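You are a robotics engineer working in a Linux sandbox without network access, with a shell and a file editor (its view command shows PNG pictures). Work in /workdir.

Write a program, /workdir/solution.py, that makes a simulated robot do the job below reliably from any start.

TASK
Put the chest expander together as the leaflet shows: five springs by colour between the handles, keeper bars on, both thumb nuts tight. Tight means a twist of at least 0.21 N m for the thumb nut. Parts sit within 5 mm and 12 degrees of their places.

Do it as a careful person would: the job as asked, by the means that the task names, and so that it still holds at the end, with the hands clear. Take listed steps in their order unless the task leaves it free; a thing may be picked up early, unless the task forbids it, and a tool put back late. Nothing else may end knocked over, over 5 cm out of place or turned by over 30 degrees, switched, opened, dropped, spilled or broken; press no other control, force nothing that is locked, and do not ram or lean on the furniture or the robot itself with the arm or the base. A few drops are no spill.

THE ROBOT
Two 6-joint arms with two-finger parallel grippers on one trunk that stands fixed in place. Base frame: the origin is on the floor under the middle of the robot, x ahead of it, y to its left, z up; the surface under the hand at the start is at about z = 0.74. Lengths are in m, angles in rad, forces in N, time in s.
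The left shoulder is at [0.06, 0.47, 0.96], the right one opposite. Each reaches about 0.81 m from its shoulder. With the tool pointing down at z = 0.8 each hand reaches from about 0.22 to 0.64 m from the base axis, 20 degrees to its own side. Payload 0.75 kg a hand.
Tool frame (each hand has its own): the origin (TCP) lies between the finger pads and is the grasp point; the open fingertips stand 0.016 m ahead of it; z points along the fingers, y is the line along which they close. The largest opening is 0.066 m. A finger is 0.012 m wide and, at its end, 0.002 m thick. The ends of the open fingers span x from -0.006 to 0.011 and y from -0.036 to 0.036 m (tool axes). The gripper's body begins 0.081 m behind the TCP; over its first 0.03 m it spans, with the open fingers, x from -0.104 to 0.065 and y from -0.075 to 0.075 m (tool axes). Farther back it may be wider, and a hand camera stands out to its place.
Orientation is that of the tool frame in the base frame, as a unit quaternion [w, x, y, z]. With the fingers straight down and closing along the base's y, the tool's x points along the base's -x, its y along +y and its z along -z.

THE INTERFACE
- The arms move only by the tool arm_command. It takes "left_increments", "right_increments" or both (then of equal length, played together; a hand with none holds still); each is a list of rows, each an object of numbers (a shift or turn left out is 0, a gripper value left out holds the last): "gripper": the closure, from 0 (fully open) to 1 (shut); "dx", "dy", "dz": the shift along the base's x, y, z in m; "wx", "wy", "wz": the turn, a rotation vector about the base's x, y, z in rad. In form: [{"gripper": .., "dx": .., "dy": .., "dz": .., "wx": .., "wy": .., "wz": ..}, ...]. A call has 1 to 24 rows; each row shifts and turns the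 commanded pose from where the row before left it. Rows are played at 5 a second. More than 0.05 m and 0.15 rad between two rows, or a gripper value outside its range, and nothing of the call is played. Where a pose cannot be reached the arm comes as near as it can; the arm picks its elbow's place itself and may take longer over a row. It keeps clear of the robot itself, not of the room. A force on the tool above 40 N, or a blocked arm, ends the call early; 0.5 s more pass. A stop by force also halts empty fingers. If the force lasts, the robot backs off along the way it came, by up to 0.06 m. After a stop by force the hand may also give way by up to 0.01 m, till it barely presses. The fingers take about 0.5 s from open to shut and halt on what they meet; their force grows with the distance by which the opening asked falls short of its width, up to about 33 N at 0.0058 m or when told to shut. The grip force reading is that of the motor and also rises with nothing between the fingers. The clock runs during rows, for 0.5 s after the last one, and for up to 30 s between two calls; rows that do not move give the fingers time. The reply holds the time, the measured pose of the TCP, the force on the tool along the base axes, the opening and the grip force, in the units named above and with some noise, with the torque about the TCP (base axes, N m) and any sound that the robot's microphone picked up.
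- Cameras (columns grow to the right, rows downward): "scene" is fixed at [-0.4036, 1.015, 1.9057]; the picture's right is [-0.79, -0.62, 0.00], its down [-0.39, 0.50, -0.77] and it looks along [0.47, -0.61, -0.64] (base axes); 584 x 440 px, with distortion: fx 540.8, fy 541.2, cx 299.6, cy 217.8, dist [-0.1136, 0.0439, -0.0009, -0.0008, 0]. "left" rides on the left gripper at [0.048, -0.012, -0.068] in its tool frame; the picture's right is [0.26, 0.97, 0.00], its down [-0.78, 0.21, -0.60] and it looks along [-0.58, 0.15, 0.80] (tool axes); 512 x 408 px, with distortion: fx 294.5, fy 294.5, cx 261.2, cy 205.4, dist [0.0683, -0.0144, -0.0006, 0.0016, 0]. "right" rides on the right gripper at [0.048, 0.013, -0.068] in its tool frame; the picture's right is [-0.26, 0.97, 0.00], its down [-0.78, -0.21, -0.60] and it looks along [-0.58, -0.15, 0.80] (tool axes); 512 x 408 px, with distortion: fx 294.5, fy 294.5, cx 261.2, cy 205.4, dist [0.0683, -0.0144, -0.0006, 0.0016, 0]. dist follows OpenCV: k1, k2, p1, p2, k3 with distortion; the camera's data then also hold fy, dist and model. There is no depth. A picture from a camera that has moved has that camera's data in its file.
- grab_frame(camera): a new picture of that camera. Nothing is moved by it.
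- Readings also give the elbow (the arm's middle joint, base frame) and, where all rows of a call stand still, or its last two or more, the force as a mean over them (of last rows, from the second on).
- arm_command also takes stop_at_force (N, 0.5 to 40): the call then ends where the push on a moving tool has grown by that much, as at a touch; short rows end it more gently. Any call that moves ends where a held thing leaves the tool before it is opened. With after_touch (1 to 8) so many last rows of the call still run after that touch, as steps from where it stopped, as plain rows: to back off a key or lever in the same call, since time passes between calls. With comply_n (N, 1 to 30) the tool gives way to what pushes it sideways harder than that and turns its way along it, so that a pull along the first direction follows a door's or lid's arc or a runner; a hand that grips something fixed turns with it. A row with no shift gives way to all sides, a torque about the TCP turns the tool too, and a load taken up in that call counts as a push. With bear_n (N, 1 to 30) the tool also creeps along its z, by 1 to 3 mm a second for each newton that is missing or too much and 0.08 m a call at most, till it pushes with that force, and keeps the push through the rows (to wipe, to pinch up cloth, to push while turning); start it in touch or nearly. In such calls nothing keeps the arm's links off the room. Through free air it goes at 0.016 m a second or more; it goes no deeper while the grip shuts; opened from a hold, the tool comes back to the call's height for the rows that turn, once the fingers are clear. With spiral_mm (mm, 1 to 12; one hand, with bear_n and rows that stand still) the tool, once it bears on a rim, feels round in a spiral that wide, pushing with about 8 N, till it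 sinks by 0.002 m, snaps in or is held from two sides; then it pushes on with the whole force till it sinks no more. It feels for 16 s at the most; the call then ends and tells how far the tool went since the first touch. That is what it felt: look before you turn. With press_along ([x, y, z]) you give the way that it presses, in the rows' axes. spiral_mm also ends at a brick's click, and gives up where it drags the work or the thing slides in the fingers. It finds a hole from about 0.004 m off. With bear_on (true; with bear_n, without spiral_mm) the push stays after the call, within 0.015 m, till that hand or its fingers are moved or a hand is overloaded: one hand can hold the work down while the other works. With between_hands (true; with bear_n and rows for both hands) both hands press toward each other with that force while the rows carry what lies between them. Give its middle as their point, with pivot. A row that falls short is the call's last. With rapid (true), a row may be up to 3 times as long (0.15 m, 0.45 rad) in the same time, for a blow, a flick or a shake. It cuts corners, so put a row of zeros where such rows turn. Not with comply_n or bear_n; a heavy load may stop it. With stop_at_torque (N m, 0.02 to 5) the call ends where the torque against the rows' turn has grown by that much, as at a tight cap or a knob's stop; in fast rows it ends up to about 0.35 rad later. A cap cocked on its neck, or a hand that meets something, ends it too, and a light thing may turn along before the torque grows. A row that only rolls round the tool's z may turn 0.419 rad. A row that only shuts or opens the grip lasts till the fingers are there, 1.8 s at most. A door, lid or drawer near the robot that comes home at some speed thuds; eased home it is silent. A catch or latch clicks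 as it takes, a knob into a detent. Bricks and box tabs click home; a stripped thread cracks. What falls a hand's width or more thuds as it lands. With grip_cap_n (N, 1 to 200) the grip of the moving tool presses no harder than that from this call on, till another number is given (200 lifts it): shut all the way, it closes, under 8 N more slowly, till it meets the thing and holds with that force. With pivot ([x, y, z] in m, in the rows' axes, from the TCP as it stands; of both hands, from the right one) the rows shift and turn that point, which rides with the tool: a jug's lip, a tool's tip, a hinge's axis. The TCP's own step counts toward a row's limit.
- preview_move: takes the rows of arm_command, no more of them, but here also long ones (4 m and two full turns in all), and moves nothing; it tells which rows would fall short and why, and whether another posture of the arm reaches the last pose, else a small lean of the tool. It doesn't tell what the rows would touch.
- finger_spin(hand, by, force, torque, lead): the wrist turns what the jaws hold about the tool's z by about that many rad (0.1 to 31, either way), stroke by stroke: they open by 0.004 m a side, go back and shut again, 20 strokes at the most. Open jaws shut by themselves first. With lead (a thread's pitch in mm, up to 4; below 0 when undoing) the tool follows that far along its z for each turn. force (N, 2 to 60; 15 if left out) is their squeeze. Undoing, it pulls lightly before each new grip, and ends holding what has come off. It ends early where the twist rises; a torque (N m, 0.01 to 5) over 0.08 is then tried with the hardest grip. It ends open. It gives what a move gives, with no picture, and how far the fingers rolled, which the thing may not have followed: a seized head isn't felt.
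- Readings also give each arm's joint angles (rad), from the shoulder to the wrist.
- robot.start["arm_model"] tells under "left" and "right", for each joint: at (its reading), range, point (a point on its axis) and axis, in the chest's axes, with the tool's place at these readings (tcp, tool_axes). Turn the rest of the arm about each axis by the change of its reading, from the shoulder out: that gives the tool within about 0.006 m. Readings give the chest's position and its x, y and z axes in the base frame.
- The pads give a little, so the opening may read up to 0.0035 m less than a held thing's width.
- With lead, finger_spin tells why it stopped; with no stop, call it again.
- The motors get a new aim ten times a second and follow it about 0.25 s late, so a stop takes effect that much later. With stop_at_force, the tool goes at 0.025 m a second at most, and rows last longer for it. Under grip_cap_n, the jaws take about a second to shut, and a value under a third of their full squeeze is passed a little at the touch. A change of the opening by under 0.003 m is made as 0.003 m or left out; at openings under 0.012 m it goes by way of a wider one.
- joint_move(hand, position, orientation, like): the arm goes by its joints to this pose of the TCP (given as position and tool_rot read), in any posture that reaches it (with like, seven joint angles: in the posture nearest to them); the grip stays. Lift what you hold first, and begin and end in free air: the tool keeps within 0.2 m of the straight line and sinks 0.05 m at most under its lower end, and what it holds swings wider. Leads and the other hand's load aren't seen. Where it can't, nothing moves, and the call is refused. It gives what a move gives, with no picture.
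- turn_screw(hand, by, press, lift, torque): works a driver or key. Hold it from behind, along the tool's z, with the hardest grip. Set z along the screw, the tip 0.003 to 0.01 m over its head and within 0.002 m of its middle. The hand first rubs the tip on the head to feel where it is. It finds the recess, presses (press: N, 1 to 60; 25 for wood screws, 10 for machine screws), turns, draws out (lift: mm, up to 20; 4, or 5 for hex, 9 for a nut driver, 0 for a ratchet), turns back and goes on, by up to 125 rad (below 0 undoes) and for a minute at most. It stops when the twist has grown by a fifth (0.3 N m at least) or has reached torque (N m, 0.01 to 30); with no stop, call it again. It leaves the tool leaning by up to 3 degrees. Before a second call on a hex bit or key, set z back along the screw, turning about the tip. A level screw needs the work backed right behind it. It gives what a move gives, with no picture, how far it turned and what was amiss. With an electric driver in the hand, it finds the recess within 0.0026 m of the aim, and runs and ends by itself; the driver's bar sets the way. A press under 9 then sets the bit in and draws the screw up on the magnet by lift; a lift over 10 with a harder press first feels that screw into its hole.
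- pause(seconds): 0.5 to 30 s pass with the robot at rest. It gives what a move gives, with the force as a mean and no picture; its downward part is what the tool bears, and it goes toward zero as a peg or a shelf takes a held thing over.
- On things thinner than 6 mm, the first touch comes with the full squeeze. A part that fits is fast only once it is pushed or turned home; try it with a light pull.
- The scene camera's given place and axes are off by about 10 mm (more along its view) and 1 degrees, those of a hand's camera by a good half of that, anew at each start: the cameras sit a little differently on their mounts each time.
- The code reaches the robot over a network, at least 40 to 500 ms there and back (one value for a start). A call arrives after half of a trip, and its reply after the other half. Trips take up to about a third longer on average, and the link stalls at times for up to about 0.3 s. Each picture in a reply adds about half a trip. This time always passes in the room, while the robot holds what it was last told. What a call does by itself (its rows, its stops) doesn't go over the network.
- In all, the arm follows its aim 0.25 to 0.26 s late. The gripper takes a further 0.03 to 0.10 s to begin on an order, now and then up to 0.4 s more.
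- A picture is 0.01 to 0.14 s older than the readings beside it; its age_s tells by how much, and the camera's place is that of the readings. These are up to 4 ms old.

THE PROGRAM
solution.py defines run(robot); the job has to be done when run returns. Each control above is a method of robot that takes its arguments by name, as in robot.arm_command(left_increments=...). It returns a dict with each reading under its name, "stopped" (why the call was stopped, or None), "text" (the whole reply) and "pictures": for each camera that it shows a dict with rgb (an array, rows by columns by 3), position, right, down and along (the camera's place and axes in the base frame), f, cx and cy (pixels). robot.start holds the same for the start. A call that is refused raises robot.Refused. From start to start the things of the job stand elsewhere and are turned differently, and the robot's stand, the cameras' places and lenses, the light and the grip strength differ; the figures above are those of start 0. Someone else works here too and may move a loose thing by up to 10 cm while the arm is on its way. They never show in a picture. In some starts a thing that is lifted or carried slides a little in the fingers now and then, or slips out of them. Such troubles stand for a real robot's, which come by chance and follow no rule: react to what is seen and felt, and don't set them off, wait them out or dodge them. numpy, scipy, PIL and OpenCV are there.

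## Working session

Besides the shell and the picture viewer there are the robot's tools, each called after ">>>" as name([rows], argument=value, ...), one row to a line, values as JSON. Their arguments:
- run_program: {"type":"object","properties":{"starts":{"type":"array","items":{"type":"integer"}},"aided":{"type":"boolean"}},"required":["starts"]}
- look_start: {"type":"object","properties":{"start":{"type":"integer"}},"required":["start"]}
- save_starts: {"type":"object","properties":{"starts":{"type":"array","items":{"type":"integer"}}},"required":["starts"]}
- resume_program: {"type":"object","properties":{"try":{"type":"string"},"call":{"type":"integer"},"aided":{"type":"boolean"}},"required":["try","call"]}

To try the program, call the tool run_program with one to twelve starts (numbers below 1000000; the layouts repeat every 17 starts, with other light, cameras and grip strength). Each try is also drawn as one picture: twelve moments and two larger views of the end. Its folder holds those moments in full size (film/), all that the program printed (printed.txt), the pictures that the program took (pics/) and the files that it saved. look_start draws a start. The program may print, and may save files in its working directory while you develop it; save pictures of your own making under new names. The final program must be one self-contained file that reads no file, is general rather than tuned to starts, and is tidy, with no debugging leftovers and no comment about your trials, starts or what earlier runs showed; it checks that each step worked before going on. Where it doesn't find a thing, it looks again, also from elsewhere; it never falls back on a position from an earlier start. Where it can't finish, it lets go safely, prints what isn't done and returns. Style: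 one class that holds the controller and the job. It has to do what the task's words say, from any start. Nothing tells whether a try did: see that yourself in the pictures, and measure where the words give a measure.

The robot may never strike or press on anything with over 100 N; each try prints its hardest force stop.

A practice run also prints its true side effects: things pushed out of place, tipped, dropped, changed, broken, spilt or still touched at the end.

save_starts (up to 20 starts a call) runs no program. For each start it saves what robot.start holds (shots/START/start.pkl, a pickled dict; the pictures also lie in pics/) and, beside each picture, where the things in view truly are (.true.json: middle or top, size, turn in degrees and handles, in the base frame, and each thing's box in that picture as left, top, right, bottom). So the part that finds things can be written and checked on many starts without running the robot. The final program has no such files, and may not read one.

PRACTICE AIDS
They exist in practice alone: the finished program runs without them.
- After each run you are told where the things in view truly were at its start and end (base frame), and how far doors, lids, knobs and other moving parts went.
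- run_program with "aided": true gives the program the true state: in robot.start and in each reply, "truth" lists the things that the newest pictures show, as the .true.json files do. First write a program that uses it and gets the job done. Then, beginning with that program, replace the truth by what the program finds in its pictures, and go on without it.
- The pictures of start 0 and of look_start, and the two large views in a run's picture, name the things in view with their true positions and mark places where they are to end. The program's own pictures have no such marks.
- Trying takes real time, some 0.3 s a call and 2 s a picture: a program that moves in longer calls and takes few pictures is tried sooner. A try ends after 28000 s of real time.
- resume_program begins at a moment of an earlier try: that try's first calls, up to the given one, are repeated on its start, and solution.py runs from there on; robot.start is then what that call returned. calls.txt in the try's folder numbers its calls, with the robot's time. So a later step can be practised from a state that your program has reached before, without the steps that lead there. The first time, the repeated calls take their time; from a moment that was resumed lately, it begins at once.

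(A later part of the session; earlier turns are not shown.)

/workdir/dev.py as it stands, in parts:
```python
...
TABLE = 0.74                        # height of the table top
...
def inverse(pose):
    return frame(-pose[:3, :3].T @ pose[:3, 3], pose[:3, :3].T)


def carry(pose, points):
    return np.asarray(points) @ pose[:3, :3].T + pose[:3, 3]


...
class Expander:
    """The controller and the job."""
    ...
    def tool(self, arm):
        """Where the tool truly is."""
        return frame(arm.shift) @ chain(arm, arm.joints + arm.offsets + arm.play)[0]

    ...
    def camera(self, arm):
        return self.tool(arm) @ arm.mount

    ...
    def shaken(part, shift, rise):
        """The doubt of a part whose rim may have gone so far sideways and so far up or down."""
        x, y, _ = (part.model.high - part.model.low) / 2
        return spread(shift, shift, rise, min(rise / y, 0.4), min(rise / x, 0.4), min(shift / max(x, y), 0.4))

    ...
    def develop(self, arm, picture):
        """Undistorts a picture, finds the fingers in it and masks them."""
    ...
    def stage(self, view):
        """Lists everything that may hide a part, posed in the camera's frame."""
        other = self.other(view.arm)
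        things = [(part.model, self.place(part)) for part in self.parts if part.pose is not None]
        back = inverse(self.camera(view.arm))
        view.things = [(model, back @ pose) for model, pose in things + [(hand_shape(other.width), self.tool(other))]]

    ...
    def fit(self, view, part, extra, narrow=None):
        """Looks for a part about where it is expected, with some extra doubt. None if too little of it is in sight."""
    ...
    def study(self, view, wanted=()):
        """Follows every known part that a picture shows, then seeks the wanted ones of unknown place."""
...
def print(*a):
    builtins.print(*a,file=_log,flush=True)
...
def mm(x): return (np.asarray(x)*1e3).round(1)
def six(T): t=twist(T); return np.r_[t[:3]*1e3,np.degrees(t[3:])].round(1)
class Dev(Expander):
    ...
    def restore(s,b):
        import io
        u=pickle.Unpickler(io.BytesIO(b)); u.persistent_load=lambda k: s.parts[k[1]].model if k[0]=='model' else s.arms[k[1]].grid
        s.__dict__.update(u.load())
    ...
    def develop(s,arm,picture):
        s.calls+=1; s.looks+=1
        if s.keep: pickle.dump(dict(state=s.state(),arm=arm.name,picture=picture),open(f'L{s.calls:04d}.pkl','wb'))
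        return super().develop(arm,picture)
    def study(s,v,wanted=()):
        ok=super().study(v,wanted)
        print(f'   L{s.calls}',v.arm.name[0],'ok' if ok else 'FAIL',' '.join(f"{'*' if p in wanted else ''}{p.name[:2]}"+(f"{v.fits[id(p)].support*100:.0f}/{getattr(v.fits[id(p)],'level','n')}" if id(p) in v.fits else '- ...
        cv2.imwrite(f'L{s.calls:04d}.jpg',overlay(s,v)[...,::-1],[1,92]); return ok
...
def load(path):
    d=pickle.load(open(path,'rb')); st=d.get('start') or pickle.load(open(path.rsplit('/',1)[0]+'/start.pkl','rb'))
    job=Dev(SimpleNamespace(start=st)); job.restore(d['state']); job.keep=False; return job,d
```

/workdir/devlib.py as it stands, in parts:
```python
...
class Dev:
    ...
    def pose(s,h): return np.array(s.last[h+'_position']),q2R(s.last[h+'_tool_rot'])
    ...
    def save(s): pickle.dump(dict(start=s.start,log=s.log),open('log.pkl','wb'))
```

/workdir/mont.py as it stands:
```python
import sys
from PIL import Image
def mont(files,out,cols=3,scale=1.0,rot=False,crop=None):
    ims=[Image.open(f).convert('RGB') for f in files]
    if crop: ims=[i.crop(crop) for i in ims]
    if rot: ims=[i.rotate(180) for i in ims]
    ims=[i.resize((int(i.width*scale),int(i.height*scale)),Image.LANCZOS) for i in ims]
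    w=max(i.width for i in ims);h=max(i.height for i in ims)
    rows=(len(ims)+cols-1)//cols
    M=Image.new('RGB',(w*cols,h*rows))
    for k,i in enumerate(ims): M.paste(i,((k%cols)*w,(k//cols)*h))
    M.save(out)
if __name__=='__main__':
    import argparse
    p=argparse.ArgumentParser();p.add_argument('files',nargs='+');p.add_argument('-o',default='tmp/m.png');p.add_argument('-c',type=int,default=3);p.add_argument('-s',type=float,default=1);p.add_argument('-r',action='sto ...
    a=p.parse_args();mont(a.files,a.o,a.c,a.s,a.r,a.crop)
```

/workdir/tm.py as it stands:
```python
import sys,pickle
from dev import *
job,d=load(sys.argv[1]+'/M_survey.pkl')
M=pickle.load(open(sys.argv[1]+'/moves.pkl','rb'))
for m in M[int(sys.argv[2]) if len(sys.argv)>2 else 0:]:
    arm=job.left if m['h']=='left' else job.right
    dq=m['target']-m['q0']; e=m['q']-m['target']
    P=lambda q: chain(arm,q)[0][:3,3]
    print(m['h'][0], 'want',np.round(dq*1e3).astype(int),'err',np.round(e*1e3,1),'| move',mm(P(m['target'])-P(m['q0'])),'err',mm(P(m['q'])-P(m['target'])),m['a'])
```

View /workdir/runs/012_start0/film.png

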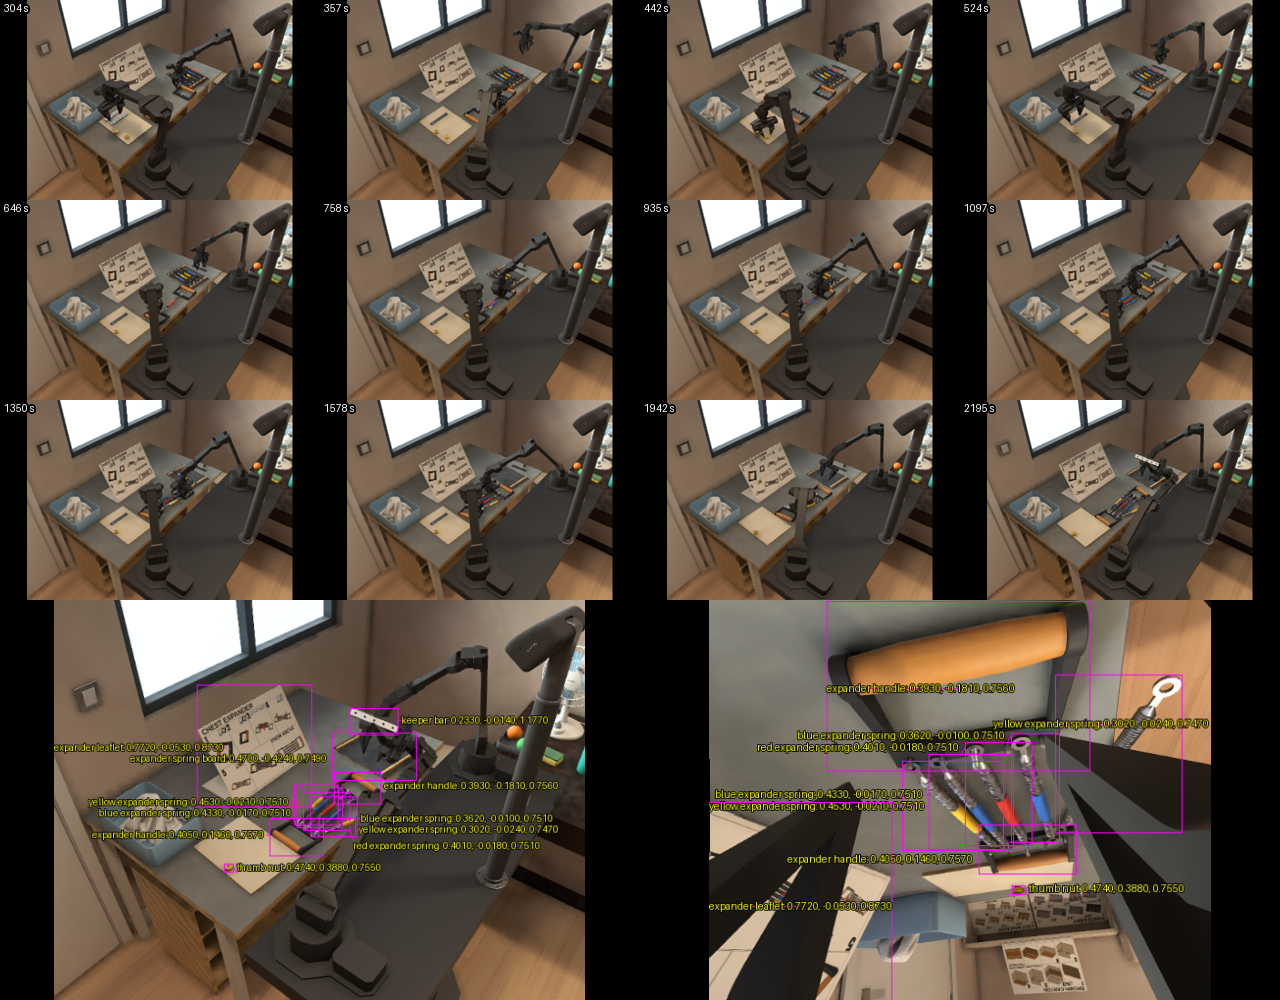

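```bash
cd /workdir && grep -v '^   L' runs/012_start0/log.txt | cut -c1-200 | awk '$1>630 || $1=="MARK" || $1=="STOP" || $1=="SOUND"' | grep -v -e ' hover ' -e ' near ' | head -120
```

```text
parking [ 464. -584.  740.    0.    0.   90.]
parking [ 444. -640.  740.    0.    0.   90.]
MARK parked 323 t 543.0
[239.3  -0.7  -0.1   0.1  -0.  180. ]
MARK S2 382 t 637.0
634 down blue spring [True, True] [-9.2 -0.9  4.  -8.6 -1.   1.8] [-0.1  0.8 -1.1  3.7  2.3 -0.3] 12.8
641 hung blue spring [True, True] [-10.2  -0.5   4.5  -8.3  -0.9   1.6]
MARK S1 641 t 1002.1
656 gripped blue spring 12.8 [ 0.1 -0.1 -0.7 -0.3 -0.6  0. ]
659 held blue spring 12.8 [ 0.2  0.4 -0.2  1.7  1.3  0. ]
667 over blue spring [True, True] [-5.4  0.5 36.7 -1.1 -0.2 36.2] [ 0.1  0.8 -0.2  2.3  1.  -0.7] 12.8
687 lowered blue spring [ 2.   1.3 14.6  2.3  1.3 11.8]
691 down blue spring [True, True] [ 2.5  1.8 12.5  2.6  1.8 12.6] [-0.1  0.7 -0.3  1.4  2.1 -0.5] 12.8
703 lowered blue spring [ 0.5 -0.  13.   0.3  0.  12.1]
707 down blue spring [True, True] [ 1.8  0.3 11.8  0.9  0.5 12.1] [-0.2  0.6 -0.2  1.5  2.8 -0.3] 12.8
726 lowered blue spring [ 2.2  1.2 13.8  1.7  1.3 11.5]
730 down blue spring [True, True] [ 2.8  1.8 12.1  2.4  1.9 12.4] [-0.4  0.6 -0.3  1.6  3.6 -0.3] 12.8
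744 lowered blue spring [ 1.9  1.7 13.7  1.   1.9 11.4]
748 down blue spring [True, True] [ 1.4  3.   0.1  1.7  3.2 11.7] [-1.2  0.7 -0.1  2.1  7.3 -0.5] 12.8
755 hung blue spring [True, True] [ 2.3  3.   0.6  1.8  3.4 11.9]
MARK S3 755 t 1170.7
769 gripped yellow spring 12.8 [-0.2 -0.   0.3  0.1 -0.3 -0.2]
772 held yellow spring 12.8 [-0.2  0.1 -1.2 -0.3  0.9  0.2]
779 over yellow spring [True, True] [-3.  -0.6 35.6 -1.2 -0.9 35.5] [-0.2  0.  -1.   0.3  0.6  0.1] 12.8
807 lowered yellow spring [ 1.4  2.  14.2  2.4  1.8 11.9]
811 down yellow spring [True, True] [ 8.7  2.9 10.9 19.5  1.1  3.1] [ -1.7 -17.3   6.7  -4.3   0.1  -2.6] 12.8
831 lowered yellow spring [ 1.8  1.4 16.2  0.9  1.6 11.2]
835 down yellow spring [True, True] [ 2.5  2.  11.9  1.4  2.2 12.1] [-0.9  0.5 -1.   2.8  3.5  0.1] 12.8
848 lowered yellow spring [ 2.7  1.1 14.8  2.5  1.2 11.1]
852 down yellow spring [True, True] [ 7.2  2.5  9.6 19.6  0.5  3. ] [ -2.1 -16.8   6.4  -4.7   3.4  -2.7] 12.8
912 lowered yellow spring [-0.3 -0.   6.3 -1.1  0.2  3.6]
916 down yellow spring [True, True] [ 1.7 -0.6 11.6 -5.7  1.   3.1] [-1.1  0.8 -1.2  4.1  5.1 -0. ] 12.8
923 hung yellow spring [True, True] [ 1.3 -0.3 12.5 -5.9  1.3  2.8]
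MARK S0 923 t 1426.4
939 gripped yellow spring 12.8 [-0.4  0.8  0.9  0.1 -0.2 -0.2]
942 held yellow spring 12.8 [ 0.3  0.2 -1.6  0.9  0.6  0.1]
950 over yellow spring [True, True] [-2.9 -1.2 33.3 -0.9 -1.4 35.3] [ 0.3  0.6 -1.8  0.8  0.8 -0.6] 12.8
962 lowered yellow spring [0.9 0.4 3.8 0.6 0.5 2.3]
966 down yellow spring [True, True] [ 1.6  0.8 11.3  0.4  1.2  1.6] [ 0.7  0.6 -1.6  0.4 -1.  -0.6] 12.8
978 lowered yellow spring [0.3 0.5 2.8 0.3 0.5 3.8]
982 down yellow spring [True, True] [-0.2  0.7 10.6  0.6  0.8  0.6] [ 1.3  0.5 -1.7 -0.6 -3.5 -0.9] 12.8
996 lowered yellow spring [0.7 0.6 5.6 0.9 0.6 4.1]
1000 down yellow spring [True, True] [ 0.9 -0.6  9.  -0.3 -0.3  1.9] [ 1.6 -0.  -1.9 -2.  -5.3 -0.5] 12.8
1013 lowered yellow spring [0.4 2.1 5.8 1.1 2.  5.7]
1017 down yellow spring [True, True] [ 0.   1.6 10.3  0.5  1.6  3.6] [ 2.  -0.4 -1.7 -3.4 -6.9 -0.6] 12.8
1024 hung yellow spring [True, True] [-1.2  1.5 11.7  0.5  1.5  0.7]
MARK S4 1024 t 1586.3
1042 gripped keeper bar 19.2 [ 0.7 -0.8 -2.1 -0.9  0.  -0.2]
1045 held keeper bar 19.2 [-0.2 -0.3  2.4 -1.2  0.1 -0.1]
1056 over keeper bar [True, True] [ 0.2 -0.1 63.3  0.1  0.1 64.3] [ 0.1 -0.1  2.5 -0.8 -0.1 -0.1] 19.2
1100 lowered keeper bar [ 5.1  0.6 34.4  5.1  0.5 34.5] [5.9, -7.0, 11.8]
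1104 down keeper bar [True, True] [ 4.7 -0.2 36.4  4.5  0.1 34. ] [-0.6 -0.1  2.3 -0.7  3.6 -0.2] 19.2
1146 lowered keeper bar [ 2.  -1.7 33.   2.  -1.6 32.1] [-9.2, 9.7, 15.4]
1150 down keeper bar [True, True] [ 2.3 -2.1 33.5  2.2 -2.  32.6] [-0.8 -0.3  2.2 -1.5  4.  -0.1] 19.2
1187 lowered keeper bar [-1.2 -2.8 26.1 -1.1 -3.  26.2] [5.5, -9.8, 1.6]
1191 down keeper bar [True, True] [-1.6 -2.5 27.6 -1.6 -2.5 25.8] [-1.2 -0.4  1.7 -1.8  6.8 -0. ] 19.2
1224 lowered keeper bar [-0.3 -3.1 20.9  0.1 -4.9 21.8] [1.0, -4.9, 11.2]
1228 down keeper bar [True, True] [-0.  -1.1 26.8 -0.7 -1.6 13.9] [-6.4 -0.6  4.2 -3.8 32.  -0. ] 19.2
1265 lowered keeper bar [ 2.5 -1.8 18.4  2.4 -1.  20.8] [-5.1, 1.1, 14.3]
1269 down keeper bar [False, False] [ 3.2  0.  17.8  2.7  2.9 20.3] [-7.7 -0.4  6.  -2.6 43.6 -0.2] 19.2
1313 lowered keeper bar [ 2.  -6.7 24.8  1.8 -5.5 28.1] [-9.5, 4.4, 18.9]
1317 down keeper bar [False, True] [ 3.1 -3.9 28.8  3.3 -8.  18. ] [-9.5 -3.4  9.8 -3.6 63.3  1. ] 19.2
  STOP 1336 stopped in row 1 (left hand): the force on the tool passed its limit at 40 N (the readings are from after the stop); the commanded pose is now the measured one
  STOP 1337 stopped in row 2 (left hand): the force on the tool passed its limit at 40 N (the readings are from after the stop); the commanded pose is now the measured one
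  STOP 1339 stopped in row 1 (left hand): the force on the tool passed its limit at 45 N (the readings are from after the stop); the commanded pose is now the measured one
  STOP 1340 stopped in row 2 (left hand): the force on the tool passed its limit at 44 N (the readings are from after the stop); the commanded pose is now the measured one
  STOP 1341 stopped in row 2 (left hand): the force on the tool passed its limit at 40 N (the readings are from after the stop); the commanded pose is now the measured one
  STOP 1342 stopped in row 2 (left hand): the force on the tool passed its limit at 40 N (the readings are from after the stop); the commanded pose is now the measured one
1361 lowered keeper bar [ 22.6  -9.7  40.8  23.8 -18.1  37.9] [3.4, -1.7, 33.1]
1365 down keeper bar [False, False] [ 22.6 -10.5  42.   23.8 -18.9  39.2] [-36.4 -24.7  38.4  31.1  70.8  -4.5] 19.2
  STOP 1402 stopped in row 2 (left hand): the force on the tool passed its limit at 48 N (the readings are from after the stop); the commanded pose is now the measured one
1427 lowered keeper bar [-149.4  -48.8  394.8 -202.3  -84.7  489.7] [-0.9, 4.4, -4.6]
1431 down keeper bar [False, False] [-149.2  -49.   395.1 -202.4  -85.1  490.2] [-37.   -3.4  41.8  -0.4  74.3 -63.2] 19.2
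```

```bash
cd /workdir && cp runs/010_start0/start.pkl runs/012_start0/ && cat > t7.py <<'EOF'
import sys,time,cProfile,pstats
from dev import *
def one(path,names=()):
    job,d=load(path); arm=job.right if d['arm']=='right' else job.left
    t=time.time(); v=Expander.develop(job,arm,d['picture']); t1=time.time(); Expander.study(job,v,[job.springs[1]]); print(path,round(t1-t,2),round(time.time()-t1,2))
pr=cProfile.Profile(); pr.enable()
for n in (387,391,401,406,408,411,413,1000,998): one(f'runs/012_start0/L{n:04d}.pkl')
pr.disable(); pstats.Stats(pr).sort_stats('cumtime').print_stats(25)
EOF
OMP_NUM_THREADS=1 OPENBLAS_NUM_THREADS=1 python3 t7.py | cut -c1-150; python3 mont.py runs/012_start0/L0406.jpg runs/012_start0/L0408.jpg runs/012_start0/L0411.jpg runs/012_start0/L0413.jpg runs/012_start0/L1054.jpg runs/012_start0/L1056.jpg -c 3 -s 1 -o tmp/a.png; nproc; uptime
```

```text
runs/012_start0/L0387.pkl 0.06 0.32
runs/012_start0/L0391.pkl 0.04 0.23
runs/012_start0/L0401.pkl 0.05 0.27
runs/012_start0/L0406.pkl 0.05 0.71
runs/012_start0/L0408.pkl 0.05 0.55
runs/012_start0/L0411.pkl 0.05 0.71
runs/012_start0/L0413.pkl 0.05 0.6
runs/012_start0/L1000.pkl 0.05 0.36
runs/012_start0/L0998.pkl 0.05 0.68
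         2270304 function calls (2229943 primitive calls) in 7.475 seconds

   Ordered by: cumulative time
   List reduced from 327 to 25 due to restriction <25>

   ncalls  tottime  percall  cumtime  percall filename:lineno(function)
        9    0.000    0.000    7.475    0.831 /workdir/t7.py:3(one)
        9    0.001    0.000    4.432    0.492 /workdir/dev.py:745(study)
       99    0.003    0.000    4.428    0.045 /workdir/dev.py:678(track)
      111    0.006    0.000    3.720    0.034 /workdir/dev.py:648(fit)
      198    2.045    0.010    2.748    0.014 /workdir/dev.py:95(shape)
        9    0.001    0.000    2.596    0.288 /workdir/dev.py:1373(load)
        9    0.003    0.000    2.566    0.285 /workdir/dev.py:456(__init__)
       56    0.572    0.010    1.917    0.034 /workdir/dev.py:301(search)
       45    0.055    0.001    1.662    0.037 /workdir/dev.py:140(spring_shape)
      112    0.051    0.000    0.850    0.008 /workdir/dev.py:328(refine)
      223    0.007    0.000    0.845    0.004 /workdir/dev.py:657(visible)
      509    0.025    0.000    0.768    0.002 /workdir/dev.py:258(pixels)
      223    0.075    0.000    0.768    0.003 /workdir/dev.py:635(in_sight)
     1003    0.335    0.000    0.606    0.001 /workdir/dev.py:205(hidden)
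       99    0.005    0.000    0.522    0.005 /workdir/dev.py:625(stage)
      230    0.232    0.001    0.515    0.002 /workdir/dev.py:244(blurred_cues)
    38807    0.507    0.000    0.507    0.000 {method 'reduce' of 'numpy.ufunc' objects}
     2635    0.505    0.000    0.505    0.000 /workdir/dev.py:254(project)
      108    0.008    0.000    0.505    0.005 /workdir/dev.py:197(hand_shape)
        9    0.012    0.001    0.502    0.056 /workdir/dev.py:126(handle_shape)
      784    0.169    0.000    0.455    0.001 /workdir/dev.py:285(nearest_edges)
        9    0.005    0.001    0.445    0.049 /workdir/dev.py:602(develop)
      354    0.276    0.001    0.276    0.001 {GaussianBlur}
        9    0.087    0.010    0.274    0.030 /workdir/dev.py:225(prepare)


2
 06:09:09 up  1:52,  0 users,  load average: 0.17, 0.12, 0.10
```

View /workdir/tmp/a.png

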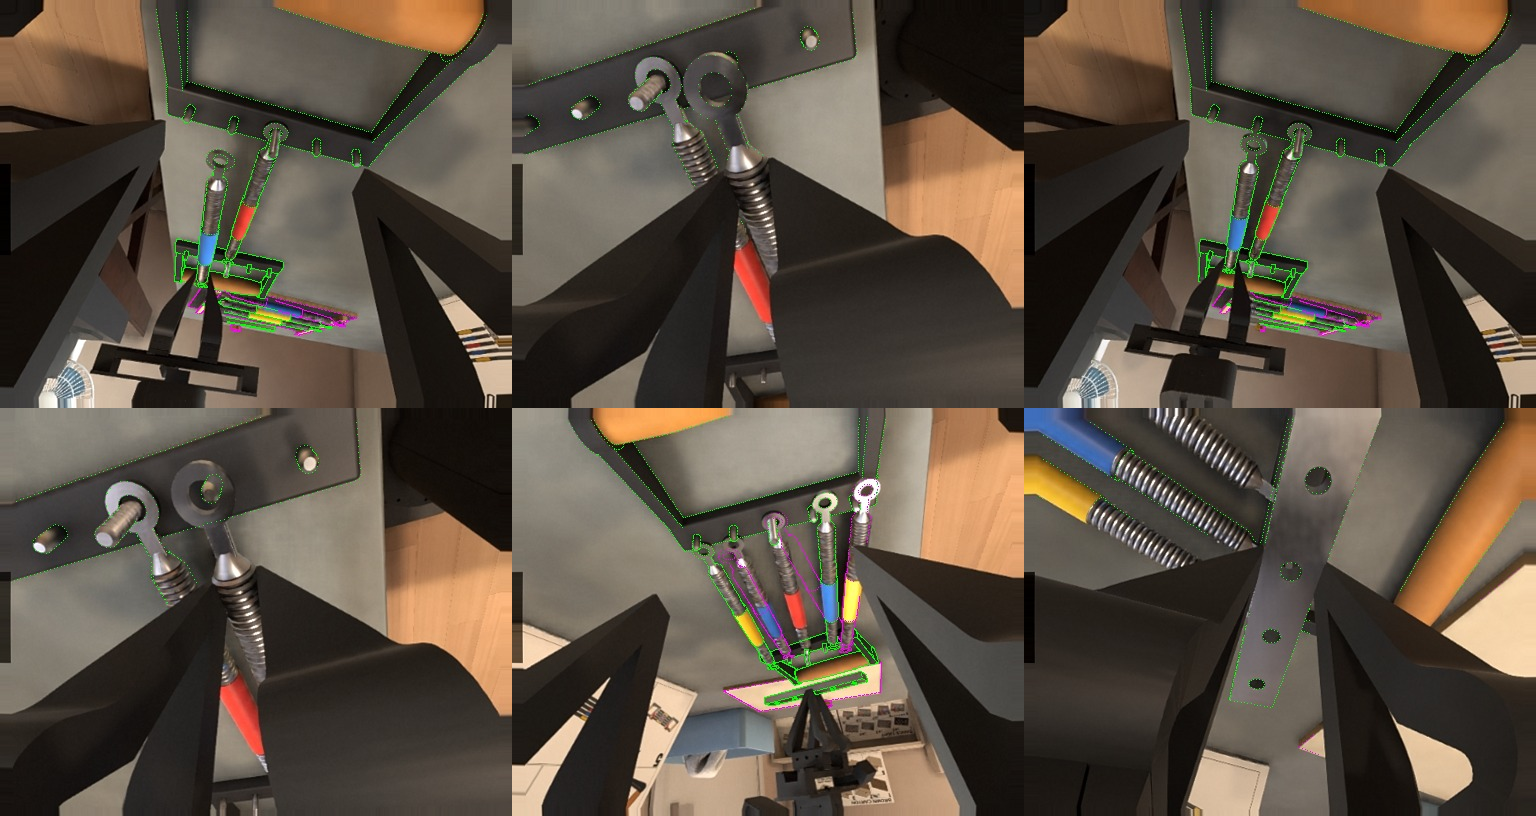

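```bash
cd /workdir && cat > t8.py <<'EOF'
from dev import *
import glob
for f in sorted(glob.glob('runs/009_start*/M_survey.pkl'))+['runs/010_start0/M_survey.pkl','runs/010_start0/M_B.pkl','runs/012_start0/M_parked.pkl']:
    job,d=load(f); print(f[5:], [(p.name[:2],float(mm(p.pose[2,3]-TABLE))) for p in job.parts])
EOF
OMP_NUM_THREADS=1 python3 t8.py; awk '$1>=1050 && $1<=1104' runs/012_start0/log.txt | cut -c1-170; grep -n 'L10[5-9]' runs/012_start0/log.txt
```

```text
009_start0/M_survey.pkl [('be', -0.0), ('da', -0.0), ('ha', 8.6), ('ha', 1.2), ('re', 18.9), ('bl', 18.6), ('bl', 19.3), ('ye', 19.2), ('ye', 19.2), ('ke', 7.9), ('ke', 7.7), ('th', 7.2), ('th', 8.0)]
009_start1/M_survey.pkl [('be', 0.0), ('da', 0.1), ('ha', 8.6), ('ha', -0.4), ('re', 18.8), ('bl', 18.4), ('bl', 18.7), ('ye', 18.7), ('ye', 19.0), ('ke', 7.8), ('ke', 8.0), ('th', 8.2), ('th', 8.2)]
009_start2/M_survey.pkl [('be', -0.0), ('da', -0.0), ('ha', 8.3), ('ha', 0.1), ('re', 19.8), ('bl', 20.1), ('bl', 19.4), ('ye', 18.9), ('ye', 19.0), ('ke', 7.5), ('ke', 7.6), ('th', 6.6), ('th', 6.9)]
009_start4/M_survey.pkl [('be', 0.1), ('da', 0.3), ('ha', 8.8), ('ha', -0.2), ('re', 18.8), ('bl', 19.2), ('bl', 18.4), ('ye', 19.0), ('ye', 18.9), ('ke', 8.1), ('ke', 21.5), ('th', 7.5), ('th', 7.8)]
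009_start7/M_survey.pkl [('be', -0.0), ('da', 0.1), ('ha', 8.5), ('ha', -0.4), ('re', 18.5), ('bl', 19.5), ('bl', 18.7), ('ye', 19.5), ('ye', 19.3), ('ke', 7.4), ('ke', 7.4), ('th', 7.1), ('th', 7.1)]
009_start9/M_survey.pkl [('be', -0.0), ('da', -0.0), ('ha', 8.5), ('ha', 0.1), ('re', 18.9), ('bl', 19.1), ('bl', 19.6), ('ye', 17.7), ('ye', 19.0), ('ke', 7.9), ('ke', 7.7), ('th', 7.4), ('th', 7.3)]
010_start0/M_survey.pkl [('be', -0.0), ('da', -0.0), ('ha', 8.7), ('ha', 1.1), ('re', 18.7), ('bl', 19.0), ('bl', 19.6), ('ye', 19.0), ('ye', 18.9), ('ke', 8.1), ('ke', 8.0), ('th', 7.5), ('th', 8.0)]
010_start0/M_B.pkl [('be', -0.1), ('da', -0.1), ('ha', 0.1), ('ha', 0.1), ('re', 18.8), ('bl', 19.1), ('bl', 17.1), ('ye', 18.9), ('ye', 18.8), ('ke', 8.1), ('ke', 8.1), ('th', 9.4), ('th', 8.0)]
012_start0/M_parked.pkl [('be', -0.2), ('da', 0.1), ('ha', 0.1), ('ha', 0.1), ('re', 19.4), ('bl', 19.5), ('bl', 15.5), ('ye', 19.9), ('ye', 19.2), ('ke', -0.5), ('ke', 7.8), ('th', 0.0), ('th', 8.5)]
1056 over keeper bar [True, True] [ 0.2 -0.1 63.3  0.1  0.1 64.3] [ 0.1 -0.1  2.5 -0.8 -0.1 -0.1] 19.2
1061 near keeper bar [True, True] [ 1.  -1.5 40.1  1.  -1.5 40.6] [ 0.1 -0.2  2.5 -1.1 -0.1 -0.1] 19.2
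1071 hover keeper bar [True, True] [-0.8 -1.9 35.5 -0.7 -2.1 35.7] [ 0.1 -0.2  2.5 -1.3 -0.1 -0.1] 19.2
1085 hover keeper bar [True, True] [-1.7 -2.6 37.8 -1.6 -2.8 38.3] [ 0.1 -0.3  2.5 -1.4 -0.1 -0.1] 19.2
1099 hover keeper bar [True, True] [ 4.9  0.9 34.4  4.8  1.4 34.7] [ 0.  -0.2  2.5 -1.4  0.  -0.1] 19.2
1100 lowered keeper bar [ 5.1  0.6 34.4  5.1  0.5 34.5] [5.9, -7.0, 11.8]
1104 down keeper bar [True, True] [ 4.7 -0.2 36.4  4.5  0.1 34. ] [-0.6 -0.1  2.3 -0.7  3.6 -0.2] 19.2
334:   L1054 r ok ha87/1 *ha73/0 bl81/0 ye86/0 *ke77/0
335:   L1056 l ok *ha95/0 bl76/1 ye64/1 *ke89/0
337:   L1059 r ok ha84/0 *ha69/0 bl84/0 ye91/0 ye79/1 *ke69/0
338:   L1061 l ok *ha97/0 bl73/0 *ke94/0
340:   L1069 r ok ha87/0 *ha71/0 bl84/0 ye90/0 ye77/0 *ke71/0
341:   L1071 l ok *ha98/1 bl80/0 *ke88/0
343:   L1083 r ok ha89/0 *ha74/0 bl87/0 ye90/0 ye80/0 *ke70/0
344:   L1085 l ok *ha90/2 bl73/0 *ke92/0
346:   L1097 r ok ha87/0 *ha72/1 bl86/0 ye92/0 ye78/0 *ke70/0
347:   L1099 l ok *ha91/0 bl77/0 *ke90/0
```

```bash
cd /workdir && cp runs/010_start0/M_survey.pkl runs/012_start0/ && OMP_NUM_THREADS=1 python3 tm.py runs/012_start0 0 > tmp/mv.txt; wc -l tmp/mv.txt; grep -n '^l' tmp/mv.txt | awk -F: '$1>400' | head -50 | cut -c1-150; python3 - <<'EOF'
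import pickle,numpy as np
np.set_printoptions(suppress=True,linewidth=200,precision=3)
M=pickle.load(open('/workdir/runs/012_start0/moves.pkl','rb'))
L=[(i,m) for i,m in enumerate(M) if m['h']=='left' and i>400]
for i,m in L[12:45:3]: print(i,m['q'],np.round(m['bias']*1e3),np.round(m['band']*1e3,1),m['F'])
EOF
```

```text
641 tmp/mv.txt
401:l want [-350  296 -584 -456  453  -91] err [  3.2  16.9 -26.7   7.   17.6   0.3] | move [184.1 155.4  -2.2] err [ 1.3 -3.8 -1.3] (1.0, False)
402:l want [  -2   73   70   -1 -148   -6] err [ 2.  -3.8  1.  -2.3 -7.2 -1.7] | move [ -2.2   2.7 -57.5] err [ 1.4 -1.2  1.7] (1.0, False)
403:l want [ 0  8  0 -1 -5  4] err [ 0.  -3.6  0.   1.5 -4.  -4.5] | move [-0.2  0.4 -4. ] err [ 1.2 -0.8  2. ] (1.0, False)
404:l want [ 0  4  0 -2  4  4] err [ 0.  -3.7  6.  -0.5 -9.  -4.5] | move [-1.3  0.8 -2. ] err [ 0.4 -0.   0.4] (1.0, False)
405:l want [ -1  31  -3   4 -21   2] err [ 1.1 -7.3  3.3  3.4 -2.   0.8] | move [ -0.3   0.2 -15.5] err [ 0.2 -1.3  3. ] (1.0, False)
406:l want [ 0 11  0 -6 -7  2] err [  0.   -4.4  14.    4.3 -11.6   0.3] | move [-0.2  1.3 -6. ] err [-1.9  0.  -1.3] (1.0, False)
407:l want [ 0  0  0 -4 -8  0] err [ 0.   0.   3.  -3.7 -1.   2.1] | move [1.8 0.1 0. ] err [-0.6  0.9 -0.8] (1.0, False)
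408:l want [ 0 -4  0  4  0 -2] err [ 0.  -4.   2.   1.2  4.2 -5. ] | move [ 0.5 -0.9  2.1] err [-0.8  0.1  1.6] (1.0, False)
409:l want [ 0  0  0 -1 -4  5] err [ 0.   0.   0.   1.1 -0.3 -0.2] | move [ 0.7 -0.1  0. ] err [ 0.  -0.2  0. ] (1.0, False)
410:l want [ 0  0  0 -1  0  0] err [ 0.   0.   2.   1.1 -1.4 -0.3] | move [-0.   0.2 -0. ] err [-0.5 -0.  -0.5] (1.0, False)
411:l want [  0 -62 -10   0  73  -1] err [ 0.  -2.7  6.2 -0.3 -0.6  2.6] | move [-0.4 -0.1 35. ] err [-1.4  0.6 -0.3] (0.4, False)
414:l want [  0 -65 -36   0 101  -1] err [ 0.   2.3 -3.5 -0.4  9.2  2.9] | move [-0.4 -0.2 43.6] err [-1.   0.4 -0.3] (0.6, False)
415:l want [ 445  131 -246   18  110 2296] err [  7.5 -12.1  49.  -25.5 -70.5  16.1] | move [-112.1 -217.2    0.6] err [ 1.8 -0.8 -7.4] (0.6, False)
416:l want [ -7  47 -18  26   5 -17] err [  3.5 -10.8  13.2  -6.8  -7.1   4.8] | move [ -1.6   0.7 -20.7] err [-1.1  0.3  2.1] (0.6, False)
417:l want [  0  48 -10   1 -22  -3] err [ 0.3  1.3  0.2 -1.5 -1.3  3. ] | move [  0.2  -0.3 -23.5] err [ 0.1  0.1 -0.8] (0.5, False)
418:l want [ 0 10  0 -1  0  0] err [  0.   -6.5   8.   -5.9 -10.9   0.1] | move [-0.9  1.2 -5.4] err [1.4 0.2 1.4] (1.0, False)
419:l want [0 0 0 6 5 0] err [ 0.   0.   0.  -6.   8.4  0.1] | move [-1.4 -0.1  0. ] err [-0.3  2.  -0.1] (1.0, False)
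420:l want [ 0  0  0  6 -8  0] err [ 0.   0.  -1.   6.  -2.7  0. ] | move [ 0.3 -2.   0.1] err [-0.2 -1.4  0.4] (1.0, False)
421:l want [ 0  0  0 -6  4  0] err [ 0.  -1.   0.  -1.2 -4.2  0. ] | move [ 0.2  1.3 -0.1] err [ 0.8 -0.6  0.6] (1.0, False)
422:l want [0 4 0 1 2 0] err [  1.   -2.9  10.   -3.3 -10.7   0.1] | move [-0.8  0.5 -2.2] err [-0.2  0.4 -1.2] (1.0, False)
423:l want [ 0  0  0  1 -2  2] err [ 0.   0.  -4.   1.2  5.6  1.1] | move [ 0.1 -0.3  0. ] err [-0.1 -0.2  1.1] (1.0, False)
424:l want [ 0  0  0 -9  4  8] err [ 0.   0.  -2.  -5.3  4.7  5.7] | move [ 0.6  1.7 -0.1] err [0.5 0.9 0.5] (1.0, False)
425:l want [ 0  0  0  6 -2 -6] err [ 0.   0.   0.   4.4  2.1 -3.2] | move [-0.5 -1.   0. ] err [-0.9 -0.2  0. ] (1.0, False)
426:l want [ 0  0  0 -4 -2  3] err [ 0.   0.   0.   1.3 -3.9 -3.1] | move [ 0.9  0.2 -0. ] err [ 0.4 -0.7  0. ] (1.0, False)
427:l want [ 0  0  0 -1  4  3] err [ 0.   0.   0.  -2.8 -1.7  5.9] | move [-0.3  0.7 -0. ] err [ 0.6  0.1 -0. ] (1.0, False)
428:l want [ 0  0  0  3  2 -6] err [ 0.   0.   0.  -0.8  3.4  2.9] | move [-0.6 -0.1  0. ] err [-0.4  0.6 -0. ] (1.0, False)
429:l want [ 0  0  0  1 -3 -3] err [ 0.   0.  -2.  -0.8  5.5  3. ] | move [ 0.4 -0.6  0. ] err [-0.2  0.5  0.5] (1.0, False)
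430:l want [ 0  0  0  1 -3 -3] err [ 0.   0.   0.  -0.8  2.7  3. ] | move [ 0.3 -0.5  0. ] err [-0.3  0.5 -0. ] (1.0, False)
431:l want [ 0  0  0  1 -3 -3] err [ 0.   0.   0.   1.2 -0.3 -6. ] | move [ 0.3 -0.5  0. ] err [-0.1 -0.2  0. ] (1.0, False)
432:l want [ 0  0  0 -1  0  6] err [ 0.   0.  -1.  -2.8  0.7  3. ] | move [ 0.1  0.2 -0. ] err [0.5 0.2 0.3] (1.0, False)
433:l want [ 0  4  0  3 -2 -3] err [ 0.   0.5  0.  -2.9 -5.7  3. ] | move [-0.5 -0.3 -1.9] err [ 1.1 -0.4 -0.3] (1.0, False)
434:l want [  0   0  11 -14 -12  10] err [ 4.  -2.  -8.   5.9  5.2  2.1] | move [ 1.3  2.4 -3.1] err [-1.3 -3.5  3.4] (1.0, False)
435:l want [-17   0  12  27 -10 -26] err [ 4.6 -4.  -6.9  1.5  2.9 -1.5] | move [ 2.1  4.  -3.2] err [-0.6 -3.5  4.2] (1.0, False)
436:l want [  0   7   0 -13   4  10] err [ 3.  -8.3  6.   2.6 -6.  -1. ] | move [ 0.3  3.1 -4.2] err [-1.1 -2.   3. ] (1.0, False)
437:l want [  0   5   0 -10   0   7] err [ 0.  -4.2 -4.   8.3  4.4 -7. ] | move [ 0.8  1.9 -3. ] err [-0.4 -1.8  3.5] (1.0, False)
438:l want [ 0  6  0 -8  0  7] err [ 4.  -6.2  0.  -0.7  0.4  4.1] | move [ 0.5  1.7 -3.5] err [-0.9 -2.1  3.5] (1.0, False)
439:l want [  0   6   0 -10   0   4] err [ 3.  -6.2 -2.  -0.3  2.3 -3.8] | move [ 0.7  1.9 -3.5] err [-0.4 -1.9  4. ] (1.0, False)
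440:l want [-14   7   0  30  -1 -19] err [ 2.4 -5.2 -3.  -0.5  0.7  4.7] | move [ 1.2  2.3 -3.8] err [ 0.2 -2.   3.8] (1.0, False)
441:l want [ 0  7  0 -6  3  0] err [ 0.  -4.7  0.   6.8 -2.5 -1.9] | move [-0.3  1.9 -3.8] err [-0.  -1.8  2.7] (1.0, False)
442:l want [ 0  5  0 -7  3  2] err [ 3.  -4.7  0.  -3.2 -2.5  5.1] | move [ 0.   1.8 -2.7] err [ 0.1 -1.7  2.7] (1.0, False)
443:l want [ 0  5  0 -5  3  1] err [ 0.  -4.7 -2.   2.6 -2.5 -0.8] | move [-0.3  1.5 -2.7] err [ 0.9 -1.7  3.2] (1.0, False)
444:l want [  0   0  34  21 -39 -22] err [ -7.  -18.    2.9  -0.8  -1.6  -7.9] | move [-4.4 -0.6 -9.3] err [4.7 1.  9.3] (0.3, True)
445:l want [ 34 -14  16 -75   1  52] err [-7.9 -1.2  9.5 -2.8 -6.5 -6.3] | move [-6.3 -1.2  2.6] err [ 2.7  4.4 -2. ] (0.5, False)
446:l want [  0   0   0  24  -8 -10] err [-4.   0.   2.  -6.7 -2.4  2.7] | move [-2.2 -4.   0.1] err [ 2.5  2.4 -0.6] (1.0, False)
447:l want [  0   0   0  17  -1 -11] err [-1.   0.   0.  -6.5  3.7  0.2] | move [-2.2 -2.2  0. ] err [ 0.8  1.7 -0.1] (1.0, False)
448:l want [ 0  0  0  9 -4 -2] err [-2.   0.   0.   2.8  3.7 -2.8] | move [-0.7 -1.6  0.1] err [-0.   0.9 -0. ] (1.0, False)
449:l want [ 15   0   0 -37  -3  30] err [-2.9  0.   0.  -0.7 -3.8  0. ] | move [-0.8 -1.6  0. ] err [1.8 0.6 0.1] (1.0, False)
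450:l want [ 0  0  0  8  4 -6] err [ 0.   1.  -2.  -7.4 -2.   4.1] | move [-1.7 -0.4 -0.1] err [1.6 0.2 0.1] (1.0, False)
451:l want [ 0  0  0  7  4 -4] err [ 0.   0.   0.  -5.5 -4.1  4.2] | move [-1.5 -0.3 -0.1] err [1.3 0.  0.1] (1.0, False)
452:l want [ 0  0  0  5  4 -4] err [ 0.  -1.   2.   1.5  4.9 -4.8] | move [-1.3 -0.  -0.1] err [-1.2  0.9 -0.1] (1.0, False)
415 [0.827 0.841 1.035 0.042 1.22  1.063] [  0.  -7. -24.   0.  14.   1.] [ 5.9 19.   9.5  4.2  3.2  4.2] [-11.6, 11.6, 1.4]
418 [0.826 0.895 1.026 0.037 1.196 1.063] [ -0.  -5. -26.   4.  15.   0.] [ 5.9 19.8  9.5  4.5  1.7  4.6] [-5.9, 6.9, -1.8]
421 [0.827 0.895 1.035 0.04  1.176 1.063] [ -0.  -4. -29.   4.  20.   0.] [ 5.9 20.2  9.5  3.9  3.2  4.6] [-4.9, 6.1, 2.5]
424 [0.827 0.895 1.028 0.038 1.189 1.073] [ -0.  -4. -27.   4.  17.  -1.] [ 5.9 20.2  9.5  2.4  2.8  3.1] [-4.7, 6.2, -1.8]
427 [0.827 0.895 1.028 0.033 1.19  1.079] [ -0.  -4. -27.   5.  17.  -3.] [ 5.9 20.2  9.5  2.3  2.   3.1] [-4.4, 4.6, -2.1]
430 [0.827 0.895 1.026 0.035 1.189 1.07 ] [ -0.  -4. -27.   5.  15.  -3.] [ 5.9 20.2  9.5  2.3  3.2  3.1] [-3.9, 2.8, -2.9]
433 [0.831 0.899 1.026 0.023 1.178 1.087] [ -2.  -4. -24.   5.  15.  -5.] [ 5.9 20.1 10.7  3.2  3.1  2.8] [9.6, -11.3, 2.4]
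436 [0.822 0.895 1.033 0.04  1.173 1.068] [ -4.   1. -23.   1.  15.  -2.] [ 6.6 20.8 11.8  4.6  3.2  3.8] [-10.2, 9.5, 9.1]
439 [0.817 0.897 1.028 0.051 1.175 1.065] [ -7.   6. -21.   1.  13.  -4.] [ 7.  20.8 11.8  4.6  3.2  4.4] [-1.9, -0.4, 12.5]
442 [0.82  0.899 1.026 0.04  1.175 1.07 ] [ -8.  11. -20.  -0.  16.  -4.] [ 7.  20.8 11.8  4.7  3.2  3.7] [-4.8, 3.9, 12.4]
445 [ 0.834  0.866  1.093 -0.002  1.114  1.079] [ -4.  11. -24.   2.  18.  -3.] [ 8.  20.6 10.4  4.8  1.9  4.8] [2.1, -2.9, 4.6]
```

```bash
cd /workdir && cat > t9.py <<'EOF'
from dev import *
for r,n,kind in [(10,78,'handles'),(10,109,'handles'),(10,146,'handles'),(10,181,'handles'),(12,216,'keepers'),(12,253,'keepers'),(12,287,'nuts'),(12,323,'nuts')]:
    job,d=load(f'runs/{r:03d}_start0/L{n:04d}.pkl'); arm=job.right if d['arm']=='right' else job.left
    p=min(getattr(job,kind),key=lambda p:np.linalg.norm(p.pose[:3,3]-job.tool(arm)[:3,3]) if kind!='handles' else np.linalg.norm(carry(p.pose,(-.04,0,0))-job.tool(arm)[:3,3]))
    v=Expander.develop(job,arm,d['picture']); job.stage(v)
    f=job.fit(v,p,job.shaken(p,0.003,0.003)); T=job.camera(arm)@f.pose
    print(r,n,p.name,six(inverse(p.pose)@T),'sig z',mm(np.sqrt(np.linalg.inv(f.info+1e-3*np.eye(6))[2,2])), 'prior z',mm(p.pose[2,3]-TABLE))
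EOF
OMP_NUM_THREADS=1 python3 t9.py; python3 mont.py runs/009_start4/L0010.jpg runs/009_start4/L0013.jpg runs/009_start4/L0016.jpg -c 3 -o tmp/a.png; cat runs/009_start4/log.txt | head; python3 -c "
import json
for t in json.load(open('/workdir/shots/4/pics/000_scene.true.json'))['things']: print(t['name'],t['centre'],t['yaw'],t['tilt'],t['size'])"
```

```text
10 78 handle [ 0.  -0.4  1.2 -0.  -0.3 -0.1] sig z 0.2 prior z 0.0
10 109 handle [ 0.1 -0.4  0.4  0.1  0.2 -0. ] sig z 0.3 prior z 0.0
10 146 handle [-1.5  0.1 -1.4  0.2 -0.2 -0.1] sig z 0.3 prior z 0.1
10 181 handle [-1.1  0.7 -0.8  0.2 -0.2  0.1] sig z 0.3 prior z 0.2
12 216 keeper bar [-0.8 -0.   2.2 -0.2 -0.4  0.2] sig z 0.8 prior z 0.0
12 253 keeper bar [-1.8  0.5 -1.3 -0.7  5.9 -0.1] sig z 0.5 prior z 0.0
12 287 thumb nut [ 1.3  0.3 -0.2 -0.8  2.1  3.2] sig z 0.9 prior z 0.0
12 323 thumb nut [ 0.6 -0.6  1.7 -0.7 -0.1 -0.2] sig z 0.9 prior z 0.0
   L7 l ok *be100/n
   L10 l FAIL *be100/0 *ha93/n *ha-- *ke97/n *ke97/n *th98/n *th95/n
   L13 l FAIL *be100/0 *ha90/0 *ha-- *ke99/0 *ke98/0 *th96/0 *th93/0
   L16 l FAIL *be100/0 *ha95/0 *ha-- *ke98/0 *ke97/0 *th-- *th94/0
   L19 l ok *be100/0 *ha86/0 *ha92/n *ke84/0 *ke84/2 *th93/0 *th92/0
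   L22 l FAIL *be99/0 *ha88/0 *ha91/0 *ke-- *ke-- *th-- *th--
   L25 r ok *da86/n
   L28 r ok *da86/0 *re83/n *bl84/n *bl84/n *ye86/n *ye87/n
   L31 r ok *da82/0 *re84/0 *bl89/0 *bl86/0 *ye88/0 *ye88/0
   L34 r ok *da94/0 *re90/0 *bl84/0 *bl91/0 *ye91/0 *ye91/0
expander handle [0.496, 0.242, 0.756] -86.0 0 [0.11, 0.144, 0.033]
expander handle [0.423, 0.403, 0.764] 90.0 0 [0.11, 0.144, 0.033]
yellow expander spring [0.481, -0.214, 0.759] -9.0 0 [0.256, 0.016, 0.014]
blue expander spring [0.487, -0.172, 0.759] -9.0 0 [0.256, 0.016, 0.014]
red expander spring [0.462, -0.338, 0.759] -9.0 0 [0.256, 0.016, 0.014]
blue expander spring [0.468, -0.297, 0.759] -9.0 0 [0.256, 0.016, 0.014]
yellow expander spring [0.474, -0.255, 0.759] -9.0 0 [0.256, 0.016, 0.014]
keeper bar [0.544, 0.437, 0.752] 0.0 0 [0.02, 0.14, 0.009]
keeper bar [0.599, 0.437, 0.752] 0.0 0 [0.02, 0.14, 0.009]
thumb nut [0.384, 0.51, 0.755] -90.0 0 [0.028, 0.028, 0.015]
thumb nut [0.44, 0.512, 0.755] 123.0 0 [0.028, 0.028, 0.015]
expander parts board [0.484, 0.438, 0.744] -90.0 0 [0.21, 0.29, 0.008]
expander spring board [0.474, -0.255, 0.749] -99.0 0 [0.21, 0.29, 0.018]
```

View /workdir/tmp/a.png

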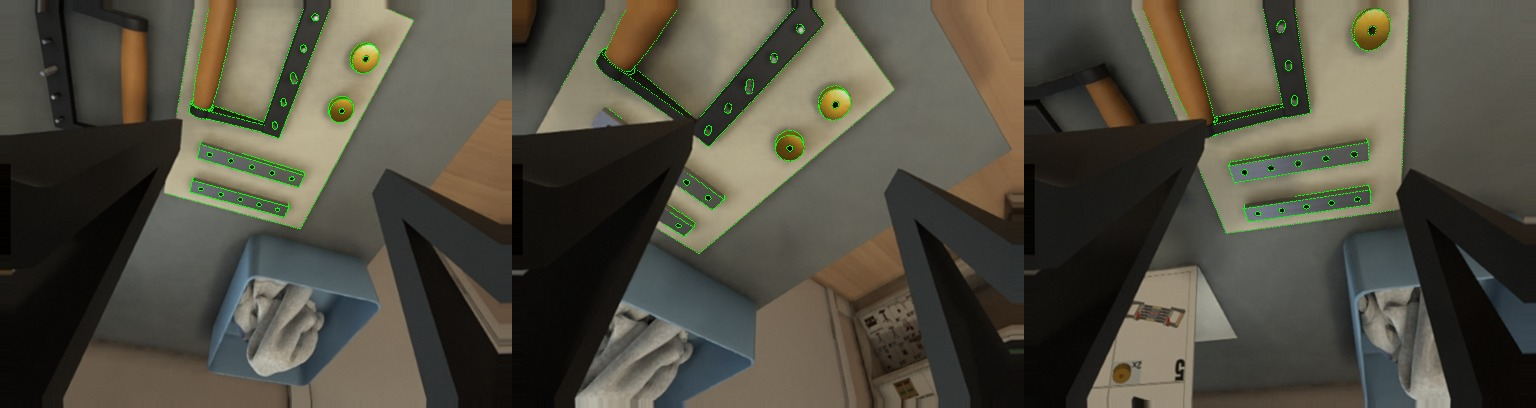

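```bash
cd /workdir && cat > t10.py <<'EOF'
from dev import *
import glob
R=[]
base=None
for f in sorted(glob.glob('runs/010_start0/L*.pkl'))+sorted(glob.glob('runs/011_start0/L*.pkl'))+[f for f in sorted(glob.glob('runs/012_start0/L*.pkl')) if int(f[-8:-4])<412]:
    d=pickle.load(open(f,'rb'))
    if base is None: base,_=load(f)
    job=base; job.restore(d['state']); arm=job.right if d['arm']=='right' else job.left
    s0=np.diag(job.doubt)[arm.at_play].copy(); p0=arm.play.copy(); o0=arm.offsets.copy()
    v=Expander.develop(job,arm,d['picture']); Expander.study(job,v,[])
    s1=np.diag(job.doubt)[arm.at_play]
    R.append(np.r_[arm.side,arm.play,1-s1/job.PLAY**2,arm.aim-arm.joints-arm.bias,arm.joints,arm.offsets,arm.part is not None,arm.aim-arm.joints])
R=np.array(R); np.save('tmp/play.npy',R)
for side in (1,-1):
    r=R[R[:,0]==side][3:]
    for j in range(6):
        w=r[:,7+j]>0.15; x=np.sign(r[w,13+j]); y=r[w,1+j]/r[w,7+j]
        if w.sum()>5: print(side,j,w.sum(),'info',r[w,7+j].mean().round(2),'mean+',mm(y[x>0].mean()),'mean-',mm(y[x<0].mean()),'n+',(x>0).sum(),'sd',mm(y[x>0].std()),mm(y[x<0].std()))
EOF
OMP_NUM_THREADS=1 python3 t10.py
```

```text
1 0 43 info 0.25 mean+ 0.2 mean- 0.8 n+ 29 sd 1.7 1.4
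1 1 42 info 0.29 mean+ -0.5 mean- -2.9 n+ 23 sd 1.6 3.3
1 2 40 info 0.26 mean+ -0.1 mean- -0.0 n+ 25 sd 1.8 1.4
1 3 43 info 0.31 mean+ 0.1 mean- -0.6 n+ 31 sd 1.9 1.4
1 4 42 info 0.33 mean+ -0.7 mean- -0.6 n+ 15 sd 1.9 2.0
1 5 43 info 0.37 mean+ 0.6 mean- 0.6 n+ 16 sd 2.1 1.8
-1 0 45 info 0.27 mean+ -1.0 mean- -0.5 n+ 21 sd 2.4 2.4
-1 1 47 info 0.35 mean+ 0.4 mean- -1.1 n+ 27 sd 1.5 1.7
-1 2 48 info 0.3 mean+ 0.7 mean- -0.3 n+ 28 sd 1.8 2.1
-1 3 48 info 0.31 mean+ -0.9 mean- -1.2 n+ 29 sd 3.9 3.8
-1 4 47 info 0.34 mean+ -0.3 mean- 0.4 n+ 24 sd 2.7 2.0
-1 5 42 info 0.32 mean+ 0.1 mean- 3.0 n+ 15 sd 2.0 4.2
```

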